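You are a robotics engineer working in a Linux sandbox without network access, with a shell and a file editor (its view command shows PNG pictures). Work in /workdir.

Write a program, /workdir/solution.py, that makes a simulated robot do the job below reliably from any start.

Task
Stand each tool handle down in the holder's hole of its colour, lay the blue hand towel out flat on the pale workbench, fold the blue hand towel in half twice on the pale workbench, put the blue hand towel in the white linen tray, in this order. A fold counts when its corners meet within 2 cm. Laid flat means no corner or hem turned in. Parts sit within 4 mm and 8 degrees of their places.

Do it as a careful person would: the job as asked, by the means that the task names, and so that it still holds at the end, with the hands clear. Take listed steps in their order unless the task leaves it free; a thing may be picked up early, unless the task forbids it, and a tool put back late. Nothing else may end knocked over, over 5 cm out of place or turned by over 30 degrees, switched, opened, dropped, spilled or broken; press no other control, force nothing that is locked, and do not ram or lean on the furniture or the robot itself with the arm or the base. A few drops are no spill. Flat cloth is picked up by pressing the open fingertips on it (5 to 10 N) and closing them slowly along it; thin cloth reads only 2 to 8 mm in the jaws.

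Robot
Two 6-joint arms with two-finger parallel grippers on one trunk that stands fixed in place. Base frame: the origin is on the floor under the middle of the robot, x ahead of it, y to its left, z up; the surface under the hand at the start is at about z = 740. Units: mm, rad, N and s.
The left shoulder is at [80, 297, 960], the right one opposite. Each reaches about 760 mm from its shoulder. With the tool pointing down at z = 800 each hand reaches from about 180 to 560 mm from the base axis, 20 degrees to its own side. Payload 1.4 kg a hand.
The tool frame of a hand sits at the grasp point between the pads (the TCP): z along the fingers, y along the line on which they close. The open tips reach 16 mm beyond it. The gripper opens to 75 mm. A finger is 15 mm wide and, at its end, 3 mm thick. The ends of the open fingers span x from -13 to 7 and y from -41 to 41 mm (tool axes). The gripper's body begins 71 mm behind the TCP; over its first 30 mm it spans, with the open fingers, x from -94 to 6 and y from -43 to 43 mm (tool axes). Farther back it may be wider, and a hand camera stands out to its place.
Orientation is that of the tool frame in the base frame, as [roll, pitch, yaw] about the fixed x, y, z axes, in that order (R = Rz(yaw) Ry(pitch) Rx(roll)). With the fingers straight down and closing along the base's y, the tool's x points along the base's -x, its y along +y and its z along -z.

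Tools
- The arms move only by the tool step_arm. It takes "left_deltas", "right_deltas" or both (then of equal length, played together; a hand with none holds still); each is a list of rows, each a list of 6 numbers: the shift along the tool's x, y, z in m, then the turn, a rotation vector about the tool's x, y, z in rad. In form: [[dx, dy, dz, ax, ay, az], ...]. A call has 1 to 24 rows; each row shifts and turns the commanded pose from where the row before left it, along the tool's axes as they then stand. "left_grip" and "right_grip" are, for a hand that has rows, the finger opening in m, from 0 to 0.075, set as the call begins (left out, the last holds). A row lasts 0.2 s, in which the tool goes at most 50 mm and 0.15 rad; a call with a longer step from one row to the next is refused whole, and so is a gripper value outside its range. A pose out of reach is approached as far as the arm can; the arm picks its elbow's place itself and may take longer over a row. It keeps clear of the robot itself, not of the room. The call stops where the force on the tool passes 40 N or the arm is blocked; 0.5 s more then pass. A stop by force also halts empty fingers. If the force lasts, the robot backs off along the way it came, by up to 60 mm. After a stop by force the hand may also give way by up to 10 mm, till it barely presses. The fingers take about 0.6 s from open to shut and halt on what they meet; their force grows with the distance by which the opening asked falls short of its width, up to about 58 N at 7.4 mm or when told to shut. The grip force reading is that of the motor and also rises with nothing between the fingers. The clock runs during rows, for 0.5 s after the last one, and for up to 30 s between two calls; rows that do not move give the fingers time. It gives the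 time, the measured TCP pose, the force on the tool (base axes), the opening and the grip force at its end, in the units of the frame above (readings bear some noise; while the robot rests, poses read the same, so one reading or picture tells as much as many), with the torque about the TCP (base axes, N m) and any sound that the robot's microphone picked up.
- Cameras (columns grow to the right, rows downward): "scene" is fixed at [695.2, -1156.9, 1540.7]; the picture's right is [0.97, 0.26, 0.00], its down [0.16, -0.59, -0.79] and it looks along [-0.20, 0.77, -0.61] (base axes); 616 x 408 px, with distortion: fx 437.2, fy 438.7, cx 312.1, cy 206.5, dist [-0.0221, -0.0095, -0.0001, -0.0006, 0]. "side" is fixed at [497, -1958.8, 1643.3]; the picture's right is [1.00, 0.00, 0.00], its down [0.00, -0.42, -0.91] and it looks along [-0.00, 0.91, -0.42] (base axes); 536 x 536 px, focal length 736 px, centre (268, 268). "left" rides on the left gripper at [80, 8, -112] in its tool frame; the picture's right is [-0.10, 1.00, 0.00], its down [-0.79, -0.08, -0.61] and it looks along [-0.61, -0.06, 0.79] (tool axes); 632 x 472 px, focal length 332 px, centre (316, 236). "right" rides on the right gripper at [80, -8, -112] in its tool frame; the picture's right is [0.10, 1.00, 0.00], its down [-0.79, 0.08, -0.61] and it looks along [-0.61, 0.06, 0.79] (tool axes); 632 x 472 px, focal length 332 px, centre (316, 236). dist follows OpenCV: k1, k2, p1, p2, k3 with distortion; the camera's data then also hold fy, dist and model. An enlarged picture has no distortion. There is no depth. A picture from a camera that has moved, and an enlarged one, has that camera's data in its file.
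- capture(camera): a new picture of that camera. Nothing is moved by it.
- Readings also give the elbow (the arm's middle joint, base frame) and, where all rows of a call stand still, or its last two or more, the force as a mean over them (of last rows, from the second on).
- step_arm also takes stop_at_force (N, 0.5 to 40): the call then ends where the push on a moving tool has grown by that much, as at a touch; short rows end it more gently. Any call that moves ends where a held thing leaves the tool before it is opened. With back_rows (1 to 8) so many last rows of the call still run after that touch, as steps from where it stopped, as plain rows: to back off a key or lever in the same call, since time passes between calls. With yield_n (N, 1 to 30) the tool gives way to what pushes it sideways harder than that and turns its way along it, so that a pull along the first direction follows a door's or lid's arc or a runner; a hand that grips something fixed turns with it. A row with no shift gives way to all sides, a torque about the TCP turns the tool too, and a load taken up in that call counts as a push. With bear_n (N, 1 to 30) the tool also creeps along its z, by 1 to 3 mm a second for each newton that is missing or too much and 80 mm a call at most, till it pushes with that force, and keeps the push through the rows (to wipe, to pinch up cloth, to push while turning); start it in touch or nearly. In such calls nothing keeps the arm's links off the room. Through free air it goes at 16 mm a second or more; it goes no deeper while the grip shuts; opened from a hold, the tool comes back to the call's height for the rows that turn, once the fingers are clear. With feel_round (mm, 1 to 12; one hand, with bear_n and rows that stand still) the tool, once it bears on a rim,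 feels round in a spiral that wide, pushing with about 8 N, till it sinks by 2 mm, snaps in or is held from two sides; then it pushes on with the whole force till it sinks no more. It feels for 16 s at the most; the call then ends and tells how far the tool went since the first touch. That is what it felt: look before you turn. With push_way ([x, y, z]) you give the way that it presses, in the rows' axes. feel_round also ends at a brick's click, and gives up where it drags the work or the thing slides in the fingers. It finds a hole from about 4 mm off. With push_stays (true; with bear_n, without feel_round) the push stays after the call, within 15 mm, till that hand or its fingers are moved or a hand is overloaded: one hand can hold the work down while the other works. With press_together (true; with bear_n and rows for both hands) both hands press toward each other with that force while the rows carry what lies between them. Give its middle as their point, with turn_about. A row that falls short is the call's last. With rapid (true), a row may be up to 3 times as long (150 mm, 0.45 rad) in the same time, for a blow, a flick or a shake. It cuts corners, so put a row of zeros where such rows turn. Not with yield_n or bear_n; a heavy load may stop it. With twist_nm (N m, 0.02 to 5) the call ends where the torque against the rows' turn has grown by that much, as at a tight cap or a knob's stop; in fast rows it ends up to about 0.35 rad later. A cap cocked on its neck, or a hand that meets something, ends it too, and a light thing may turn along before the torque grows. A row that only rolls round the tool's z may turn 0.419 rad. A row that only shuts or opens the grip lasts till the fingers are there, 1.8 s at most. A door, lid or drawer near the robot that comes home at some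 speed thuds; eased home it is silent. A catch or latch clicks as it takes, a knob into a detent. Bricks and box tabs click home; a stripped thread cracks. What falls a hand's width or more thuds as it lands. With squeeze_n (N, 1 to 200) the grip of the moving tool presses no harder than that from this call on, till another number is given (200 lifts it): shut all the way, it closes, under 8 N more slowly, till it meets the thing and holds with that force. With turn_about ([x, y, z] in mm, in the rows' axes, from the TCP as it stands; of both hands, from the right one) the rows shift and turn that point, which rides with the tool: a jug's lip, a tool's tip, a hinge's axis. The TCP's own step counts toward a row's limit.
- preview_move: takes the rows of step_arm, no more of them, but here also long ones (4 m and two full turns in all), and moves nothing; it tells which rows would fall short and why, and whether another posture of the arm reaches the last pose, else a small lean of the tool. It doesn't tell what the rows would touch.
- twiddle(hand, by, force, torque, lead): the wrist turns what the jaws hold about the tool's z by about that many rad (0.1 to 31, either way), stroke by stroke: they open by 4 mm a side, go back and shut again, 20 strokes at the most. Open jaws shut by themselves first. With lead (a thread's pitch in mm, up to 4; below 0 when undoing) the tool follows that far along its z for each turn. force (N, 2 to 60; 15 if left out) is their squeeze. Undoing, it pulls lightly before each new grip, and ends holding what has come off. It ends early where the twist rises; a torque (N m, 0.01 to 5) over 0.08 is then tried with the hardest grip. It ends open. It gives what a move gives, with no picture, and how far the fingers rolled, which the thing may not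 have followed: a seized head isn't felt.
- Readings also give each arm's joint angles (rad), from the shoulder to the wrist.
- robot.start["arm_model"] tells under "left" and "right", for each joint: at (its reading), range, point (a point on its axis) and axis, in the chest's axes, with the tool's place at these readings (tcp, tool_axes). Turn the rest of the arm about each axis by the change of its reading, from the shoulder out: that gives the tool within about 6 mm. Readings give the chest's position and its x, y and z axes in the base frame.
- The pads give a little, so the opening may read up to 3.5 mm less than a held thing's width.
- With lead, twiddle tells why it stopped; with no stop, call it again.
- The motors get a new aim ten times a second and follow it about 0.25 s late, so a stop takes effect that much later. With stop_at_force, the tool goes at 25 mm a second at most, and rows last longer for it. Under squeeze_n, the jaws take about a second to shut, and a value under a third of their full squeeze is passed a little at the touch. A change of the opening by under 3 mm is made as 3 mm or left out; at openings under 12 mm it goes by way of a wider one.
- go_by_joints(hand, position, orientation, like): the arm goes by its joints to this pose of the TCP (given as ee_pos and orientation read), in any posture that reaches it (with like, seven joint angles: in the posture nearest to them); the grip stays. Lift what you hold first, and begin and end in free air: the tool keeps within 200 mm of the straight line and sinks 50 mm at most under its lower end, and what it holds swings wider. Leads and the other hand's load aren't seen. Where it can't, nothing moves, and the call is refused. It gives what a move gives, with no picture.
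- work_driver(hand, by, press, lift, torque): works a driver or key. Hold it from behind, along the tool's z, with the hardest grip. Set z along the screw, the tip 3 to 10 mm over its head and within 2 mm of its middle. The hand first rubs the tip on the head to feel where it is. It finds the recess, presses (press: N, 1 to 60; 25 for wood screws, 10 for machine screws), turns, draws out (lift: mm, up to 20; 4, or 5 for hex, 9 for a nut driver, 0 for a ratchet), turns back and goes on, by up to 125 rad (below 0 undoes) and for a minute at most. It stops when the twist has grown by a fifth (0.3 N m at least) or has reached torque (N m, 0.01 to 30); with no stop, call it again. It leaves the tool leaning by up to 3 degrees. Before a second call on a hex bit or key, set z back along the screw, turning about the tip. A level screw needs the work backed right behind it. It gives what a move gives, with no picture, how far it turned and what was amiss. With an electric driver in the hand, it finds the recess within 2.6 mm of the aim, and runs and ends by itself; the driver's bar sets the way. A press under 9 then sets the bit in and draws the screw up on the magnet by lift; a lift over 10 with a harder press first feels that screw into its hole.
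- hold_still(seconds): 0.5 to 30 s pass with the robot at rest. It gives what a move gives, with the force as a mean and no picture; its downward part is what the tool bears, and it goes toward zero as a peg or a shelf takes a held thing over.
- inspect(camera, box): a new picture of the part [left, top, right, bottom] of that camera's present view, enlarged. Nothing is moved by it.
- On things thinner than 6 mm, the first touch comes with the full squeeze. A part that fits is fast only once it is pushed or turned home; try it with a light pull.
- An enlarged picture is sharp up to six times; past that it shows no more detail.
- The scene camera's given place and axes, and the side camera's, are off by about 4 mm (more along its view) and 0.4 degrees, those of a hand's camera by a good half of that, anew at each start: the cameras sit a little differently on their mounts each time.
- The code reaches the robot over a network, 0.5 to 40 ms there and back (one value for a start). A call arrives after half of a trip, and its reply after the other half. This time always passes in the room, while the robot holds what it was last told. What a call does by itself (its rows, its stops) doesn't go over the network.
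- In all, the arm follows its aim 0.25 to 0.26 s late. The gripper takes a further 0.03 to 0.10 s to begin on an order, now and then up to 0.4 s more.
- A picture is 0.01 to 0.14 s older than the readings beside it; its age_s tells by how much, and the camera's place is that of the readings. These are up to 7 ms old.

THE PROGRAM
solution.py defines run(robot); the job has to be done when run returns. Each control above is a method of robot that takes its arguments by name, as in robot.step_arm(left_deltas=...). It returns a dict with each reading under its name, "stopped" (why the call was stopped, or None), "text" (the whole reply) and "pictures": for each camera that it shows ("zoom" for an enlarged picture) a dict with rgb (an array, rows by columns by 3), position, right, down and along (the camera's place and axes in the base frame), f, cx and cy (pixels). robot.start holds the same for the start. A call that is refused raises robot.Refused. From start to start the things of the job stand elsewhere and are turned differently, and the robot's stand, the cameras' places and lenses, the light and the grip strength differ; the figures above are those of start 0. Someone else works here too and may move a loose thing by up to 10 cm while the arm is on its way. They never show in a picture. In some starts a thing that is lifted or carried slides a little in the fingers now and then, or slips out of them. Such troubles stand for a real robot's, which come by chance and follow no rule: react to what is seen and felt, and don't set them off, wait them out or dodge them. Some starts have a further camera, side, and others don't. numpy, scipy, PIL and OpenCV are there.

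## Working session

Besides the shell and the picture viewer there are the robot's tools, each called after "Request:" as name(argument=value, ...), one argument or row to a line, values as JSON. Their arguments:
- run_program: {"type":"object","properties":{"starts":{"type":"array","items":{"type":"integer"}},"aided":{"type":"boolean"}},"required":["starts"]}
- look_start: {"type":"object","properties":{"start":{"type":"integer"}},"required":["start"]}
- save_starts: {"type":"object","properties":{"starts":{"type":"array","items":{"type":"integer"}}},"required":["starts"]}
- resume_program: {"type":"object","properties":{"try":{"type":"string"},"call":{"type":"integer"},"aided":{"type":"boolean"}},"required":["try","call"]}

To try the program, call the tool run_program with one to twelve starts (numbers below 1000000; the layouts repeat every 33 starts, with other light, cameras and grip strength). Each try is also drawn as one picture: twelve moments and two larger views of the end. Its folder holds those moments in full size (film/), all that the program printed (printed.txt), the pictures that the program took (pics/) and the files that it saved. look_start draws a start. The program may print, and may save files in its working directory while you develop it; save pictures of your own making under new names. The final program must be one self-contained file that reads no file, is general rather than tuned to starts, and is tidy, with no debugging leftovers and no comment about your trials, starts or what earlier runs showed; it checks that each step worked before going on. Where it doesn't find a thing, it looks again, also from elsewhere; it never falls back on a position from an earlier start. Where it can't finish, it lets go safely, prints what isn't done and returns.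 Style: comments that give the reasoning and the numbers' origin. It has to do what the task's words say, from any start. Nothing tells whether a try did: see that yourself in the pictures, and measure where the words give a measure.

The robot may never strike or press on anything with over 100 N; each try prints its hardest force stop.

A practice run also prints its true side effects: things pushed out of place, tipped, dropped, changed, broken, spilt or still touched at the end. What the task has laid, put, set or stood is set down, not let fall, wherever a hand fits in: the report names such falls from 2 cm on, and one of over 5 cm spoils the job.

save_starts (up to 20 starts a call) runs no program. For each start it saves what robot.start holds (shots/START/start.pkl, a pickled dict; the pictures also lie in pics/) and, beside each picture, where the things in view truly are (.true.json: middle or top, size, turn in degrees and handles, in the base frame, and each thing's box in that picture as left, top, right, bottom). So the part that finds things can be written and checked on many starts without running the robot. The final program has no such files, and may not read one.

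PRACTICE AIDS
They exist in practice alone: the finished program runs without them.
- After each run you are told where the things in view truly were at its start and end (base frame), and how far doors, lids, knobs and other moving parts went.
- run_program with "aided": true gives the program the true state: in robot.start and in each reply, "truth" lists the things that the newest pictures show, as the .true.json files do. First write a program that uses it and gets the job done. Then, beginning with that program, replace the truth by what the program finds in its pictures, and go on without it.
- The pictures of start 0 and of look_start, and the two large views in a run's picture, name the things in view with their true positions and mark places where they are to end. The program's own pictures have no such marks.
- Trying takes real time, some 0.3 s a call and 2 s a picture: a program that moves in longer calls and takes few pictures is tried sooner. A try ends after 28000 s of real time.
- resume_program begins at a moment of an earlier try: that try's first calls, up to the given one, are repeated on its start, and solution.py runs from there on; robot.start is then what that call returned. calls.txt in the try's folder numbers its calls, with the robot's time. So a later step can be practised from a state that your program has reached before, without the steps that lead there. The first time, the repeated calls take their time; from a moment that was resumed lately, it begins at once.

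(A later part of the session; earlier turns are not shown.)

```bash
cd /workdir && cat src/00_head.py src/10_arm.py src/20_view.py src/30_rig.py
```

```text
"""Stand five clay tools in their holder, then spread, fold twice and put away a hand towel.

Units are mm, rad and N in the robot's base frame.  A pose is a pair (point, rotation matrix).
"""
import itertools

import cv2
import numpy as np
from scipy import ndimage, optimize

HANDS = ("left", "right")
BENCH = 740.0       # height of the bench top; the calibration pins the frame to it
TIP = 16.0          # the fingertips reach this far beyond the TCP
UP = np.array([0.0, 0.0, 1.0])


class Failed(Exception):
    """A step could not be done."""


class OutOfReach(Failed):
    """No posture of the arm gives the pose."""


# ---------------------------------------------------------------- geometry

def vec(*parts):
    return np.hstack(parts).astype(float)


def norm(v):
    return float(np.linalg.norm(v))


def unit(v):
    return np.asarray(v, float) / max(norm(v), 1e-9)


def turn(rotvec):
    return cv2.Rodrigues(np.asarray(rotvec, float))[0]


def rotvec(rotation):
    axis = 0.5 * vec(rotation[2, 1] - rotation[1, 2], rotation[0, 2] - rotation[2, 0], rotation[1, 0] - rotation[0, 1])
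    sine, cosine = norm(axis), 0.5 * (np.trace(rotation) - 1)
    if sine < 1e-4 and cosine < 0:
        return cv2.Rodrigues(np.ascontiguousarray(rotation))[0].ravel()
    return unit(axis) * np.arctan2(sine, cosine)


def squared(matrix):
    """The rotation nearest to a matrix whose entries were rounded."""
    left, _, right = np.linalg.svd(matrix)
    return left @ right


def heading(v):
    """Direction of a vector in plan, in degrees from the base's x axis."""
    return float(np.degrees(np.arctan2(v[1], v[0])))


def toward(degrees):
    return vec(np.cos(np.radians(degrees)), np.sin(np.radians(degrees)))


def wrap(degrees):
    return (degrees + 180.0) % 360.0 - 180.0


def cross(a, b):
    return a[..., 0] * b[..., 1] - a[..., 1] * b[..., 0]


def fit_line(points):
    """A point on the line, its direction from first to last, and the points' scatter about it."""
    middle = points.mean(axis=0)
    spread, axes = np.linalg.svd(points - middle, full_matrices=False)[1:]
    return middle, axes[0] * np.sign(axes[0] @ (points[-1] - points[0])), spread[1] / np.sqrt(len(points))


def facing(yaw, lean=0.0):
    """Fingers down, the hand's camera looking toward `yaw`, the fingers leaning that way by `lean` (degrees)."""
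    return turn([0, 0, np.radians(yaw)]) @ turn([0, -np.radians(lean), 0]) @ np.diag([-1.0, 1.0, -1.0])


def between(a, b, share):
    return a[0] + share * (b[0] - a[0]), a[1] @ turn(share * rotvec(a[1].T @ b[1]))


def raised(pose, height):
    return pose[0] + height * UP, pose[1]


# ---------------------------------------------------------------- the arms

class Arm:
    """Kinematics of one arm: as its motors read (nominal), and as it truly stands."""

    JOINTS = [0, 1, 3, 4, 5, 6]     # the third of the seven listed joints is a dummy
    # Measured on this arm: how far each motor trails its command (friction), how far the link trails
    # the motor (gear play), and how far it bends per N m of its own weight.
    FRICTION = np.array([5.0, 12.0, 12.0, 7.0, 6.0, 6.0]) * 1e-3
    PLAY = np.radians([0.15, 0.06, 0.02, 0.08, 0.06, 0.10])
    FLEX = np.radians([0.0, 0.04, 0.10, 0.50, 0.85, 0.50])
    MASSES = np.array([1.2, 1.0, 0.45, 0.4, 0.7])       # kg, upper arm to gripper
    # Spread of the errors that differ at each start: joint zeros, the base's shift and tilt,
    # the camera's shift and turn on its mount.
    SPREAD = vec(np.radians([0.3, 0.4, 0.4, 3.0, 3.0, 3.0]), [12.0] * 3, np.radians([0.4, 0.6]),
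                 [2.5] * 3, np.radians([0.25] * 3))

    def __init__(self, hand, start):
        model = start["arm_model"][hand]
        self.hand = hand
        self.side = 1.0 if hand == "left" else -1.0
        self.zero = np.array(model["at"])[self.JOINTS]
        self.limits = np.array(model["range"])[self.JOINTS]
        self.axes = np.array([unit(model["axis"][j]) for j in self.JOINTS])
        self.points = np.array(model["point"])[self.JOINTS] + start["chest position"]
        self.home = vec(model["tcp"]) + start["chest position"], squared(np.array(model["tool_axes"]).T)
        self.errors = np.zeros(len(self.SPREAD))
        self.read(start)
        self.command = self.q.copy()        # the joint angles that the motors are told, as far as known
        self.picture = picture = start["pictures"][hand]
        point, rotation = self.chain(self.q)[:2]
        self.mount = rotation.T @ (picture["position"] - point), squared(rotation.T @ camera_axes(picture))

    def chain(self, q):
        """TCP point and rotation, and each joint's point and axis, for these angles."""
        rotation, shift = np.eye(3), np.zeros(3)
        points, axes = np.empty((6, 3)), np.empty((6, 3))
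        for j in range(6):
            points[j], axes[j] = rotation @ self.points[j] + shift, rotation @ self.axes[j]
            rotation = rotation @ turn(self.axes[j] * (q[j] - self.zero[j]))
            shift = points[j] - rotation @ self.points[j]
        return rotation @ self.home[0] + shift, rotation @ self.home[1], points, axes

    def bend(self, q):
        tcp, _, points, axes = self.chain(q)
        centres = np.array([(points[1] + points[2]) / 2, (points[2] + points[3]) / 2, (points[3] + points[4]) / 2,
                            points[5], 0.6 * points[5] + 0.4 * tcp])
        torque = np.zeros(6)
        for j in range(1, 6):
            lever = self.MASSES[j - 1:] @ (centres[j - 1:] - points[j])
            torque[j] = 9.81e-3 * (lever[0] * axes[j, 1] - lever[1] * axes[j, 0])
        return self.FLEX * torque

    def links(self):
        """Link angles as they stand now, but for the unknown joint zeros."""
        return self.q + self.bend(self.q) - self.PLAY * np.clip((self.command - self.q) / self.FRICTION, -1, 1)

    def true_pose(self, links, errors=None):
        errors = self.errors if errors is None else errors
        point, rotation = self.chain(links + errors[:6])[:2]
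        tilt = turn(vec(errors[9:11], 0))
        return tilt @ (point - self.points[0]) + self.points[0] + errors[6:9], tilt @ rotation

    def true_mount(self, errors=None):
        errors = self.errors if errors is None else errors
        return self.mount[0] + errors[11:14], turn(errors[14:17]) @ self.mount[1]

    def camera_pose(self, pose, errors=None):
        offset, axes = self.true_mount(errors)
        return pose[0] + pose[1] @ offset, pose[1] @ axes

    @property
    def pose(self):
        return self.true_pose(self.links())

    def invert(self, pose, q):
        """Newton's method on the nominal chain, from the posture q."""
        q = q.copy()
        for _ in range(25):
            point, rotation, points, axes = self.chain(q)
            miss = vec(pose[0] - point, 200 * rotvec(pose[1] @ rotation.T))
            if norm(miss) < 0.02:
                return q
            jacobian = np.vstack([np.cross(axes, point - points).T, 200 * axes.T])
            step = np.linalg.solve(jacobian.T @ jacobian + 4 * np.eye(6), jacobian.T @ miss)
            q += step * min(1.0, 0.5 / np.abs(step).max())
        raise OutOfReach(f"the {self.hand} hand can't reach {np.round(pose[0])}")

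    def solve(self, pose, seed=None, margin=0.03):
        """Motor angles that truly put the TCP at the pose."""
        tilt = turn(vec(self.errors[9:11], 0))
        nominal = tilt.T @ (pose[0] - self.points[0] - self.errors[6:9]) + self.points[0], tilt.T @ pose[1]
        q = self.invert(nominal, self.q if seed is None else seed) - self.errors[:6]
        q[5] = np.radians(wrap(np.degrees(q[5])))
        q -= self.bend(q)
        # The elbow is straight at 0.24 rad; near there the hand can no longer be steered.
        if q[2] < 0.45 or np.any(q < self.limits[:, 0] + margin) or np.any(q > self.limits[:, 1] - margin):
            raise OutOfReach(f"the {self.hand} hand can't reach {np.round(pose[0])}")
        return q

    def reaches(self, *poses):
        q = vec(0.4, 0.4, 1.6, 1.0, 1.57, 0.2)      # a middling posture
        try:
            for pose in poses:
                q = self.solve(pose, q, margin=0.07)
        except OutOfReach:
            return False
        return True

    def eased(self, pose):
        """The pose, turned toward the arm's easiest attitude by as little as it takes to reach it."""
        easy = pose[0], facing(heading(pose[0] - self.points[0]), 35)
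        return next(filter(self.reaches, (between(pose, easy, share) for share in np.linspace(0, 1, 11))), pose)

    def tilted(self, pose):
        """The pose, its fingers swung away from the shoulder by as little as it takes to reach it."""
        axis = vec(toward(heading(pose[0] - self.points[0]) - 90), 0)
        swung = ((pose[0], turn(np.radians(degrees) * axis) @ pose[1]) for degrees in range(0, 71, 5))
        return next(filter(self.reaches, swung), pose)

    def read(self, reply):
        """Take up a reply's readings.  The pose is given more finely than the angles, so they come from it."""
        roll, pitch, yaw = reply[f"{self.hand}_orientation"]
        pose = vec(reply[f"{self.hand}_ee_pos"]), turn([0, 0, yaw]) @ turn([0, pitch, 0]) @ turn([roll, 0, 0])
        self.q = np.array(reply[f"{self.hand}_joint angles"])[self.JOINTS]
        try:
            self.q = self.invert(pose, self.q)
        except OutOfReach:
            pass
        self.opening = reply[f"{self.hand}_opening"]
        self.force = vec(reply.get(f"{self.hand}_mean force", reply[f"{self.hand}_force"]))

    def commands(self, poses):
        """Motor commands along the poses, each joint led by its friction and play the way that it moves."""
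        known = {-1: self.q}
        for k, pose in enumerate(poses):
            try:
                known[k] = self.solve(pose, known[max(known)])
            except OutOfReach:      # a stretch that is out of reach is bridged in the joints
                if k == len(poses) - 1:
                    raise
        angles = np.array([np.interp(range(len(poses)), list(known), joint) for joint in zip(*known.values())]).T
        q, lead, out = self.q, self.command - self.q, []
        for ahead in angles:
            moves = np.abs(ahead - q) > self.PLAY + 0.0008
            lead = np.where(moves, (self.FRICTION + self.PLAY) * np.sign(ahead - q), lead)
            q = np.where(moves, ahead, q)
            out.append(q + lead)
        return out

    def row(self, a, b):
        """The row of step_arm that takes the command from the angles a to b."""
        (p, r), (p2, r2) = self.chain(a)[:2], self.chain(b)[:2]
        return vec(r.T @ (p2 - p) / 1000, rotvec(r.T @ r2))


# ---------------------------------------------------------------- pictures

def camera_axes(picture):
    return np.array([picture["right"], picture["down"], picture["along"]]).T


class View:
    """A picture without distortion, and the true pose of its camera."""

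    def __init__(self, picture, pose, hidden=None, gains=1.0):
        self.rgb = np.clip(picture["rgb"][..., :3] * gains, 0, 255).astype(np.uint8)
        self.f = picture["f"]
        self.centre = vec(picture["cx"], picture["cy"]) - 0.5      # pixel centres lie at whole numbers here
        self.position, self.axes = pose
        self.hidden = np.zeros(self.rgb.shape[:2], bool) if hidden is None else hidden

    def project(self, points):
        local = (np.asarray(points, float) - self.position) @ self.axes
        return self.f * local[..., :2] / np.maximum(local[..., 2:], 1e-3) + self.centre

    def rays(self, pixels):
        flat = (np.asarray(pixels, float) - self.centre) / self.f
        return np.concatenate([flat, np.ones(flat.shape[:-1] + (1,))], -1) @ self.axes.T

    def at_height(self, pixels, z):
        rays = self.rays(pixels)
        return self.position + rays * (z - self.position[2]) / np.minimum(rays[..., 2:], -1e-3)

    def plan(self, grid, z=BENCH, image=None):
        """The picture as if it lay in the level plane z, on the grid; and which cells it shows."""
        to_camera = self.axes.T @ np.column_stack([[0, grid.step, 0], [grid.step, 0, 0], vec(grid.low, z) - self.position])
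        mapping = np.array([[self.f, 0, self.centre[0]], [0, self.f, self.centre[1]], [0, 0, 1]]) @ to_camera
        size = grid.shape[::-1]
        plan = cv2.warpPerspective(self.rgb if image is None else image, mapping, size,
                                   flags=cv2.INTER_LINEAR | cv2.WARP_INVERSE_MAP, borderMode=cv2.BORDER_REPLICATE)
        shown = np.pad(~self.hidden[2:-2, 2:-2], 2).astype(np.uint8)
        seen = cv2.warpPerspective(shown, mapping, size, flags=cv2.INTER_NEAREST | cv2.WARP_INVERSE_MAP) > 0
        depth = to_camera[2, 0] * np.arange(size[0]) + to_camera[2, 1] * np.arange(size[1])[:, None] + to_camera[2, 2]
        return plan, seen & (depth > 1)

    def plan_mask(self, grid, z, mask):
        plan, seen = self.plan(grid, z, mask.astype(np.uint8) * 255)
        return (plan > 127) & seen


class Grid:
    """Cells on a level plane; rows run along x, columns along y."""

    def __init__(self, low, high, step):
        self.low, self.step = vec(low)[:2], step
        self.shape = tuple(int(n) for n in np.ceil((vec(high)[:2] - self.low) / step))

    def place(self, pixels):
        """From (column, row) to (x, y)."""
        return self.low + self.step * np.asarray(pixels, float)[..., ::-1]

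    def pixel(self, places):
        return ((np.asarray(places, float)[..., :2] - self.low) / self.step)[..., ::-1]

    def sample(self, image, places):
        cells = np.clip(np.rint(self.pixel(places)[..., ::-1]).astype(int), 0, np.array(self.shape) - 1)
        return image[cells[..., 0], cells[..., 1]]

    def places(self):
        return self.low + self.step * np.moveaxis(np.indices(self.shape), 0, -1)


def disc(radius):
    return cv2.getStructuringElement(cv2.MORPH_ELLIPSE, (2 * int(radius) + 1,) * 2)


def grown(mask, radius):
    return cv2.dilate(mask.astype(np.uint8), disc(radius)) > 0


def shrunk(mask, radius):
    return cv2.erode(mask.astype(np.uint8), disc(radius)) > 0


def patches(mask, least=1):
    """The connected parts of a mask with at least so many cells, largest first."""
    count, labels, stats, _ = cv2.connectedComponentsWithStats(mask.astype(np.uint8))
    order = sorted(range(1, count), key=lambda k: -stats[k, cv2.CC_STAT_AREA])
    return [labels == k for k in order if stats[k, cv2.CC_STAT_AREA] >= least]


def outline(mask):
    """The longest outer contour, as (column, row)."""
    contours = cv2.findContours(mask.astype(np.uint8), cv2.RETR_EXTERNAL, cv2.CHAIN_APPROX_NONE)[0]
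    return max(contours, key=len)[:, 0].astype(float)


# ---------------------------------------------------------------- moving and looking

class Rig:
    """The robot, driven in true coordinates."""

    ROW = 0.2       # seconds

    def __init__(self, robot):
        self.robot = robot
        self.arms = {hand: Arm(hand, robot.start) for hand in HANDS}
        self.gripper = {hand: None for hand in HANDS}       # the pixels that the open gripper covers
        self.gains = {hand: 1.0 for hand in HANDS}          # these take out each camera's colour cast
        self.clock = self.calm_at = 0.0

    def call(self, name, **arguments):
        try:
            reply = getattr(self.robot, name)(**arguments)
        except self.robot.Refused as refusal:
            raise Failed(f"{name} was refused: {refusal}") from refusal
        if "clock" in reply:
            self.clock = reply["clock"]
            for arm in self.arms.values():
                arm.read(reply)
        return reply

    def pose(self, hand):
        return self.arms[hand].pose

    def follow(self, paths, grips=None, pressing=False, **options):
        """Play equally long lists of poses, a row each.  Returns why the robot stopped short, or None."""
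        arms = [self.arms[hand] for hand in paths]
        ahead = list(np.stack([arm.commands(paths[arm.hand]) for arm in arms], axis=1))
        elbows = np.array([[arm.q for arm in arms]] + ahead)[..., 2]
        scale = 3 if options.get("rapid") else 1
        options.update({f"{hand}_grip": width / 1000 for hand, width in (grips or {}).items()})
        while ahead:
            rows = []
            while ahead and len(rows) < 24:
                row = np.array([arm.row(arm.command, angles) for arm, angles in zip(arms, ahead[0])])
                if np.any(np.linalg.norm(row.reshape(-1, 2, 3), axis=2) > scale * vec(0.049, 0.147)):
                    ahead.insert(0, (ahead[0] + [arm.command for arm in arms]) / 2)
                    continue
                rows.append(row)
                for arm, angles in zip(arms, ahead.pop(0)):
                    arm.command = angles
            try:
                reply = self.call("step_arm", **{f"{hand}_deltas": [row[k].tolist() for row in rows] for k, hand in enumerate(paths)}, **options)
            except Failed as refusal:
                reply = {"stopped": str(refusal), "text": ""}
            astray = max(norm(arm.chain(arm.command)[0] - arm.chain(arm.q)[0]) for arm in arms)
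            trouble = reply["stopped"] or ("out of reach" if "out of reach" in reply["text"] and astray > 25 else None)
            if trouble or not pressing:
                for hand in paths:
                    self.resync(hand)
            if trouble:
                return trouble
        # After a move with the elbow nearly straight, the hand takes two seconds to come to where it is read.
        if np.any((elbows.min(axis=0) < 1.0) & (np.ptp(elbows, axis=0) > 0.1)):
            self.calm_at = self.clock + 2.5
        return None

    def calm(self):
        if self.calm_at > self.clock + 0.5:
            self.call("hold_still", seconds=self.calm_at - self.clock)

    def resync(self, hand):
        """In free air a motor rests within its friction of the command, so any more is error in the record."""
        arm = self.arms[hand]
        arm.command = arm.q + np.clip(arm.command - arm.q, -1.25 * arm.FRICTION, 1.25 * arm.FRICTION)

    def move(self, targets, speed=190.0, spin=0.55, **options):
        """Go straight through each hand's poses, all hands in step; speed in mm/s, spin in rad/s."""
        targets = {hand: [self.pose(hand)] + (way if isinstance(way, list) else [way]) for hand, way in targets.items()}
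        paths = {hand: [] for hand in targets}
        for k in range(1, max(map(len, targets.values()))):
            legs = {hand: (way[min(k - 1, len(way) - 1)], way[min(k, len(way) - 1)]) for hand, way in targets.items()}
            seconds = max(max(norm(b[0] - a[0]) / speed, norm(rotvec(a[1].T @ b[1])) / spin) for a, b in legs.values())
            count = max(1, int(np.ceil(seconds / self.ROW)))
            for hand, (a, b) in legs.items():
                paths[hand] += [between(a, b, (i + 1) / count) for i in range(count)]
        return self.follow(paths, **options)

    def allows(self, *poses):
        """Whether the robot would take the hands through these poses (dicts by hand) without meeting itself."""
        rows, parts = {}, 24 // len(poses)
        for hand in poses[0]:
            arm = self.arms[hand]
            legs = itertools.pairwise([arm.pose] + [pose[hand] for pose in poses])
            try:
                angles = [arm.command] + arm.commands([between(a, b, k / parts) for a, b in legs for k in range(1, parts + 1)])
            except OutOfReach:
                return False
            rows[f"{hand}_deltas"] = [arm.row(a, b).tolist() for a, b in itertools.pairwise(angles)]
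        return "fall short" not in self.call("preview_move", **rows)["text"]

    def settle(self, targets, within=1.5):
        """Take out what friction left over; returns the largest distance that remains."""
        self.calm()
        for attempt in range(5):
            misses = {hand: norm(self.pose(hand)[0] - pose[0]) for hand, pose in targets.items()}
            astray = {hand: [targets[hand]] for hand, miss in misses.items() if miss > within}
            if not astray or attempt == 4:
                return max(misses.values())
            self.follow(astray)

    def still(self, hands, rows, grips=None, **options):
        """Rows that leave the command where it is."""
        options.update({f"{hand}_deltas": [[0.0] * 6] * rows for hand in hands})
        options.update({f"{hand}_grip": width / 1000 for hand, width in (grips or {}).items()})
        return self.call("step_arm", **options)

    def look(self, hand):
        arm = self.arms[hand]
        self.calm()
        picture = self.call("capture", camera=hand)["pictures"][hand]
        return View(picture, arm.camera_pose(arm.pose), self.gripper[hand], self.gains[hand])

    def look_closely(self, hand, point, reach):
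        """An enlarged picture of what lies within `reach` of a point in the hand camera's present view."""
        arm = self.arms[hand]
        self.calm()
        view = View(arm.picture, arm.camera_pose(arm.pose))
        size = vec(view.rgb.shape[1::-1])
        half = reach * view.f / norm(point - view.position) * size / size[1]
        middle = np.clip(view.project(point), half, size - half)
        picture = self.call("inspect", camera=hand, box=[int(v) for v in vec(middle - half, middle + half)])["pictures"]["zoom"]
        return View(picture, arm.camera_pose(arm.pose), gains=self.gains[hand])
```

```bash
cd /workdir && cat src/60_towel_sight.py src/45_room.py && cat exp/hooks.py exp/t50.py exp/t54.py exp/t55.py v2.sh v3.sh
```

```text
# ---------------------------------------------------------------- seeing the towel

CLOTH = BENCH + 2.0     # top of one layer of the towel
TABLE = Grid((120, -760), (860, 480), 1.0)
# Sizes measured in pictures.
TOWEL = vec(472, 294)
TRAY, TRAY_RIM, TRAY_FLOOR = vec(320, 225), BENCH + 30, BENCH + 4


def bluish(rgb):
    """The towel has 1.6 times as much blue as red, wood 0.6 and white or grey things at most 1.1.
    Its blurred border is taken up to where it is half wood."""
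    red, green, blue = channels(rgb)
    return grown((blue > 1.25 * red) & (blue > 1.04 * green), 2) & (blue > 0.95 * red)


def blackish(rgb):
    """The robot's own dark grey."""
    return (rgb.max(axis=2) < 75) & (np.ptp(rgb, axis=2) < 12)


def silhouette(views, colour, grid, z):
    """Which cells of the level plane z have that colour, and which are seen at all.  What stands up covers too
    much in a slanting view, never too little: so one view of something else there decides."""
    inside, outside = np.zeros(grid.shape, bool), np.zeros(grid.shape, bool)
    places = grid.places().astype(np.float32)
    for view in views:
        mask = colour(view.rgb)
        seen = view.plan_mask(grid, z, ~grown(shrunk(blackish(view.rgb) & ~mask, 2), 4))
        seen &= np.linalg.norm(places - view.position[:2].astype(np.float32), axis=2) < 1.9 * (view.position[2] - z)
        mask = view.plan_mask(grid, z, mask)
        inside |= seen & mask
        outside |= seen & ~mask
    return inside & ~outside, inside | outside


def bench_edge(views, limit):
    """The x of the bench's near edge: there the floor's yellow gives way to paler wood, all along y up to `limit`."""
    grid = Grid((BEAM.half[1], limit - 550), (400, limit), 1.5)
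    rises = []
    for view in views:
        plan, seen = view.plan(grid)
        seen &= woody(plan)
        tint = np.log((plan[..., 2] + 8.0) / (plan[..., 0] + 8.0))
        rises.append(np.where(seen[4:] & seen[:-4], np.clip(tint[4:] - tint[:-4], -0.15, 0.15), 0).sum(axis=1))
    return grid.low[0] + grid.step * (np.argmax(ndimage.gaussian_filter1d(sum(rises), 1.5)) + 2)


def find_tray(views):
    """The large white rectangle on the bench, or None."""
    grid = Grid((120, -860), (860, 480), 2.0)
    white = silhouette(views, whitish, grid, TRAY_RIM)[0]
    for patch in patches(grown(shrunk(shrunk(grown(white, 3), 3), 8), 8), 0.3 * TRAY.prod() / grid.step ** 2):
        middle, size, degrees = cv2.minAreaRect(grid.place(outline(patch)).astype(np.float32))
        if np.abs(sorted(size) - TRAY[::-1]).max() < 25:
            return Box(middle, wrap(2 * (degrees + (90 if size[1] > size[0] else 0))) / 2, *TRAY, TRAY_RIM)
    return None


def rim(mask, grid):
    """The outline of a mask as points 1 mm apart, anticlockwise."""
    points = ndimage.gaussian_filter1d(grid.place(outline(mask)), 1.5 / grid.step, axis=0, mode="wrap")
    if cv2.contourArea(points.astype(np.float32), oriented=True) < 0:
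        points = points[::-1]
    points = np.vstack([points, points[:1]])
    along = np.r_[0, np.cumsum(np.linalg.norm(np.diff(points, axis=0), axis=1))]
    return np.column_stack([np.interp(np.arange(along[-1]), along, points[:, k]) for k in range(2)])


class Corner:
    """A place where the outline juts out."""

    def __init__(self, points, index):
        self.index = index
        self.point = points[index]
        around = np.roll(points, -index, axis=0)
        (a, self.ahead, rough_a), (b, self.behind, rough_b) = fit_line(around[5:36]), fit_line(around[:-36:-1][4:])
        self.angle = np.degrees(np.arctan2(cross(self.ahead, self.behind), self.ahead @ self.behind)) % 360
        self.inward = toward(heading(self.ahead) + self.angle / 2)
        # The towel's own corner is square and sharp, with straight hems; a fold's is blunt or round.
        apex = a + self.ahead * cross(b - a, self.behind) / max(cross(self.ahead, self.behind), 0.1)
        self.flaw = abs(self.angle - 90) / 20 + max(norm(apex - self.point) - 2, 0) / 3 + (rough_a + rough_b) / 2
        if self.flaw < 1:
            self.point = apex


def corners_of(points):
    """The corners along an outline."""
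    ahead, behind = np.roll(points, -22, axis=0) - points, np.roll(points, 22, axis=0) - points
    angle = np.degrees(np.arctan2(cross(ahead, behind), (ahead * behind).sum(axis=1))) % 360
    sharpest = (angle == ndimage.minimum_filter1d(angle, 51, mode="wrap")) & (angle < 140)
    return [Corner(points, index) for index in np.flatnonzero(sharpest)]


class Towel:
    """The towel as it lies, from views of it."""

    def __init__(self, views, grid=TABLE, z=CLOTH):
        blue, seen = silhouette(views, bluish, grid, z)
        # Gaps between the views count as towel where it lies all round them.
        found = patches(blue | (~seen & shrunk(grown(blue, 12 / grid.step), 12 / grid.step)), 2000 / grid.step ** 2)
        if not found:
            raise Failed("the towel is not in sight")
        self.grid, self.mask = grid, ndimage.binary_fill_holes(found[0])
        self.area = self.mask.sum() * grid.step ** 2
        self.rim = rim(self.mask, grid)
        self.middle = grid.places()[self.mask].mean(axis=0)
        self.corners = corners_of(self.rim)

    def covers(self, places):
        return self.grid.sample(self.mask, places)

    def rectangle(self):
        """The rectangle that most of the outline follows, and how far the outline strays from it at worst."""
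        middle, size, degrees = cv2.minAreaRect(self.rim.astype(np.float32))
        box = Box(middle, wrap(2 * (degrees + (90 if size[1] > size[0] else 0))) / 2, max(size), min(size), CLOTH)

        def strays(x):
            return Box(x[:2], *x[2:], CLOTH).distance(self.rim)

        x = optimize.least_squares(strays, vec(box.middle, box.yaw, 2 * box.half), loss="cauchy", f_scale=3).x
        return Box(x[:2], *x[2:], CLOTH), np.abs(strays(x)).max()

    def sides(self, way):
        """The rectangle's four corners from lines fitted to its sides: far left, near left, near right and
        far right, when one looks toward the heading `way`."""
        box = self.rectangle()[0]
        quarters = round(wrap(way - box.yaw) / 90)
        box = Box(box.middle, box.yaw + 90 * quarters, *(2 * np.roll(box.half, quarters)), CLOTH)
        local = (self.rim - box.middle) @ box.axes.T
        lines = []
        for axis, sign in ((0, 1), (1, 1), (0, -1), (1, -1)):
            near = (np.abs(local[:, axis] - sign * box.half[axis]) < 14) & (np.abs(local[:, 1 - axis]) < box.half[1 - axis] - 18)
            if near.sum() < 30:
                raise Failed("the towel has no four straight sides")
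            lines.append(fit_line(self.rim[near][np.argsort(local[near, 1 - axis])])[:2])
        return [a + u * cross(b - a, v) / cross(u, v) for (a, u), (b, v) in zip(lines, lines[1:] + lines[:1])]


# ---------------------------------------------------------------- keeping clear of things

class Box:
    """A thing standing on the bench: its middle, the heading of its length, its size and the height of its top."""

    def __init__(self, middle, yaw, length, width, top):
        self.middle, self.yaw, self.half, self.top = vec(middle)[:2], yaw, vec(length, width) / 2, top
        self.axes = np.array([toward(yaw), toward(yaw + 90)])

    def distance(self, points):
        """In plan; negative inside."""
        return (np.abs((np.asarray(points)[..., :2] - self.middle) @ self.axes.T) - self.half).max(axis=-1)

    def corners(self):
        return self.middle + (self.half * [[1, 1], [-1, 1], [-1, -1], [1, -1]]) @ self.axes


BEAM = Box((0, 0), 90, 900, 300, 885)       # the robot's own shoulder beam


def hand_points(pose, opening):
    """Points on the skin of a gripper.  A finger is a wedge, upright on the camera's side and slanting on the other."""
    finger = opening / 2
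    # Slices across the tool's z: z, x from, x to, half the width.
    slices = np.array([(TIP, -10, 6, finger + 3), (-10, -35, 6, finger + 12), (-45, -94, 6, max(finger + 25, 43)),
                       (-100, -94, 6, 45), (-170, -80, -10, 35)])
    points = [vec(x0 + (x1 - x0) * u, half * v, z)
              for a, b in itertools.pairwise(slices) for z, x0, x1, half in np.linspace(a, b, 4)
              for u in np.linspace(0, 1, 5) for v in (-1, 0, 1)]
    camera = [vec(103 + dx, y, -130 + dz) for dx, dz in ((16, 0), (-16, 0), (0, 16), (0, -16)) for y in (-20, 20)]
    return pose[0] + np.array(points + camera) @ pose[1].T


def clear_of(boxes, pose, opening, margin=2.0):
    points = hand_points(pose, opening)
    return not any(np.any((box.distance(points) < margin) & (points[:, 2] < box.top + margin)) for box in boxes)


def apart(poses, opening):
    """The gap between the two grippers."""
    left, right = (hand_points(poses[hand], opening) for hand in HANDS)
    return np.linalg.norm(left[:, None] - right, axis=2).min()
S=SIDE
def truth(rig,msg,h='left',look=True):
    if look: rig.look(h)
    t=rig.robot.truth.get('blue hand towel')
    if not t: return
    c=np.array(t['own_corners']); d=lambda i,j: round(norm(c[i]-c[j]))
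    log('  ',rig.robot.n,msg,c.astype(int).tolist(),'open',t['lies_open'],'top',t['top_z'],'pairs',d(0,3),d(1,2),'spread',max(d(i,j) for i in range(4) for j in range(4)))
_survey=Cloth.survey; NS=[0]
def survey(w):
    _survey(w); T=w.towel; NS[0]+=1; save_chart(w,'%02d'%NS[0]); truth(w.rig,'   ',look=False); checkpoint(w.rig,'%02d'%NS[0],keep(w)); return T
Cloth.survey=survey
_take=Cloth.take
def take(w,grips):
    log('  take',[(g.place.round(),round(g.way),g.yaw,g.lean) for g in grips.values()])
    try: _take(w,grips)
    finally:
        log('  held',[w.arms[h].opening for h in grips]); [close_up(w.rig,h,'held') for h in grips]; truth(w.rig,'taken',look=False); sheet(6)
Cloth.take=take
_lit=Towelwork.look_in_tray
def lit(w):
    vs=_lit(w); NS[0]+=1; dump('views_t%02d'%NS[0],[v.__dict__ for v in vs]); log('  tray',w.tray.middle,round(w.tray.yaw)); truth(w.rig,'tray',look=False)
    SN.append(cv2.resize(vs[0].rgb,(400,299),interpolation=cv2.INTER_AREA)); sheet(6); return vs
Towelwork.look_in_tray=lit
def begin(robot):
    rig=Rig(Spy(robot)); views=calibrate(rig); checkpoint(rig,'cal'); dump('views_cal',[w.__dict__ for w in views])
    tw=Toolwork(rig,views); tw.find_holes(views); return rig,Towelwork(rig,views,tw.holder())
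def again(robot,path):
    rig,w=revive(robot,path); w.views=load_views(path.replace('cp_','views_')); w.towel=Towel(w.views); return rig,w
_call=Rig.call
def call(rig,name,**kw):
    r=_call(rig,name,**kw)
    if name=='preview_move' and 'fall short' in r['text']: log('   preview',rig.robot.n,r['text'][:260].replace('\n',' / '))
    return r
Rig.call=call
_print=print
def print(*a): _print(*a); log('PRINT',*a)
LIMIT=8
_s2=Cloth.survey
def s2(w):
    if NS[0]>=LIMIT: raise RuntimeError('enough')
    _s2(w)
Cloth.survey=s2
def main(robot):
    rig,w=begin(robot); log('edge',w.edge,'limit',w.limit,'tray',w.tray and (w.tray.middle,w.tray.yaw)); print('left over',w.run())
def pinch(ops): return [(-o/2,o,0) for o in ops]
def fold3(w,towel,stages,insets,middle,way,forward,shift=0,leans=(16,4),extra=3,path=None):
    rig=w.rig; leans=dict(zip(HANDS,leans))
    far_left, near_left, near_right, far_right = towel.sides(towel.rectangle()[0].yaw)
    left, right = (far_left + near_left) / 2, (far_right + near_right) / 2
    half, across = (norm(far_left - near_left) + norm(far_right - near_right)) / 4, unit(left - right)
    lying, sign = heading(across) - 90, -1 if forward else 1
    left=left-insets[0]*across; right=right+insets[1]*across
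    centre, width = (left + right) / 2 + shift * sign * toward(lying), norm(left - right)
    grips={h:Grip(centre+SIDE[h]*width/2*across,lying,-90*SIDE[h],leans[h],stages) for h in HANDS}
    held=norm(grips['left'].pose()[0]-grips['right'].pose()[0])
    log('apart',apart({h:g.pose() for h,g in grips.items()},50),'held',held)
    def pair(c,z,way,pitch): return {h:w.holds(h,c+SIDE[h]*(held+extra)/2*toward(way+90),BENCH+z,way,pitch,leans[h]) for h in HANDS}
    def at(short, z, pitch): return pair(middle + sign * (short + 15 - half / 2) * toward(way), z, way, sign * pitch)
    def st(m): log('   ',m,[(rig.pose(h)[0].round(),round(np.degrees(np.arcsin(-rig.pose(h)[1][1,2]*SIDE[h])))) for h in HANDS],round(norm(rig.pose('left')[0]-rig.pose('right')[0])))
    w.hover({hand: raised(grip.pose(), 60) for hand, grip in grips.items()}, stages[0][1])
    w.take(grips); st('taken')
    w.carry(*[pair(centre, z, lying, pitch) for z, pitch in ((0.7 * half, 5), (half + 36, 20))], at(LAYING[0][0] * half, half + 34, 5), speed=120)
    rig.call("hold_still", seconds=1.5); [close_up(rig,h,'hang',100,-70) for h in HANDS]; truth(rig,'hanging',look=False); st('hang')
    w.carry(*[at(*p) for p in path] if path else [at(short * half, z * half, 10) for short, z in LAYING[1:]]+[at(15, 50, 10), at(0, 35, 10)], speed=110); st('down')
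    w.release(HANDS); truth(rig,'released'); SN.append(cv2.resize(rig.look('right').rgb,(400,299),interpolation=cv2.INTER_AREA)); sheet(6)
def main(robot):
    rig,w=again(robot,'094_start337/cp_06')
    fold3(w,w.towel,pinch((37,25,14,0)),(8,22),vec(410, w.y - 20),0,False,0,(8,8),path=[(157,154,10),(95,123,20),(31,60,32),(10,42,38),(0,32,38)])
#!/bin/bash
# v2.sh : log, scene zooms, charts and sheet of the newest run
d=$(ls -d /workdir/runs/* | tail -1); cd $d; cat log.txt; rm -f /tmp/m.png
python3 - <<'Q'
import glob,json,cv2,numpy as np
ims=[]
for f in sorted(glob.glob('pics/*zoom.png')):
    j=json.load(open(f[:-3]+'json'))
    if 700<abs(j['position'][1])<1700: ims.append(cv2.imread(f))
ims+=[cv2.imread(f) for f in sorted(glob.glob('chart*.png'))]
H=330; ims=[cv2.resize(i,(int(i.shape[1]*H/i.shape[0]),H),interpolation=cv2.INTER_AREA) if i.shape[0]<i.shape[1] else cv2.resize(cv2.rotate(i,cv2.ROTATE_90_COUNTERCLOCKWISE),(int(i.shape[0]*H/i.shape[1]),H),interpolation=cv2.INTER_AREA) for i in ims]
rows=[[]]
for i in ims:
    if sum(k.shape[1] for k in rows[-1])+i.shape[1]>1500: rows.append([])
    rows[-1].append(i)
rows=[np.hstack(r) for r in rows if r]
for f in glob.glob('sheet*.png'):
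    b=cv2.imread(f); s=min(1,1800/b.shape[1]); rows.append(cv2.resize(b,None,fx=s,fy=s,interpolation=cv2.INTER_AREA))
W=max(r.shape[1] for r in rows); cv2.imwrite('/tmp/m.png',np.vstack([np.pad(r,((0,0),(0,W-r.shape[1]),(0,0))) for r in rows]))
Q
#!/bin/bash
# v3.sh run : one row of charts a start
python3 - "$@" <<'Q'
import glob,sys,cv2,numpy as np
rows=[]
for d in sorted(sum([glob.glob('/workdir/runs/'+a+'*') for a in sys.argv[1:]],[])):
    ims=[cv2.resize(cv2.imread(f),(187,260),interpolation=cv2.INTER_AREA) for f in sorted(glob.glob(d+'/chart*.png'))][:10]
    if not ims: continue
    r=np.hstack(ims); cv2.putText(r,d.split('start')[1],(3,14),0,.5,(0,0,255),2); rows.append(r)
W=max(r.shape[1] for r in rows); cv2.imwrite('/tmp/m.png',np.vstack([np.pad(r,((0,2),(0,W-r.shape[1]),(0,0))) for r in rows]))
Q
```

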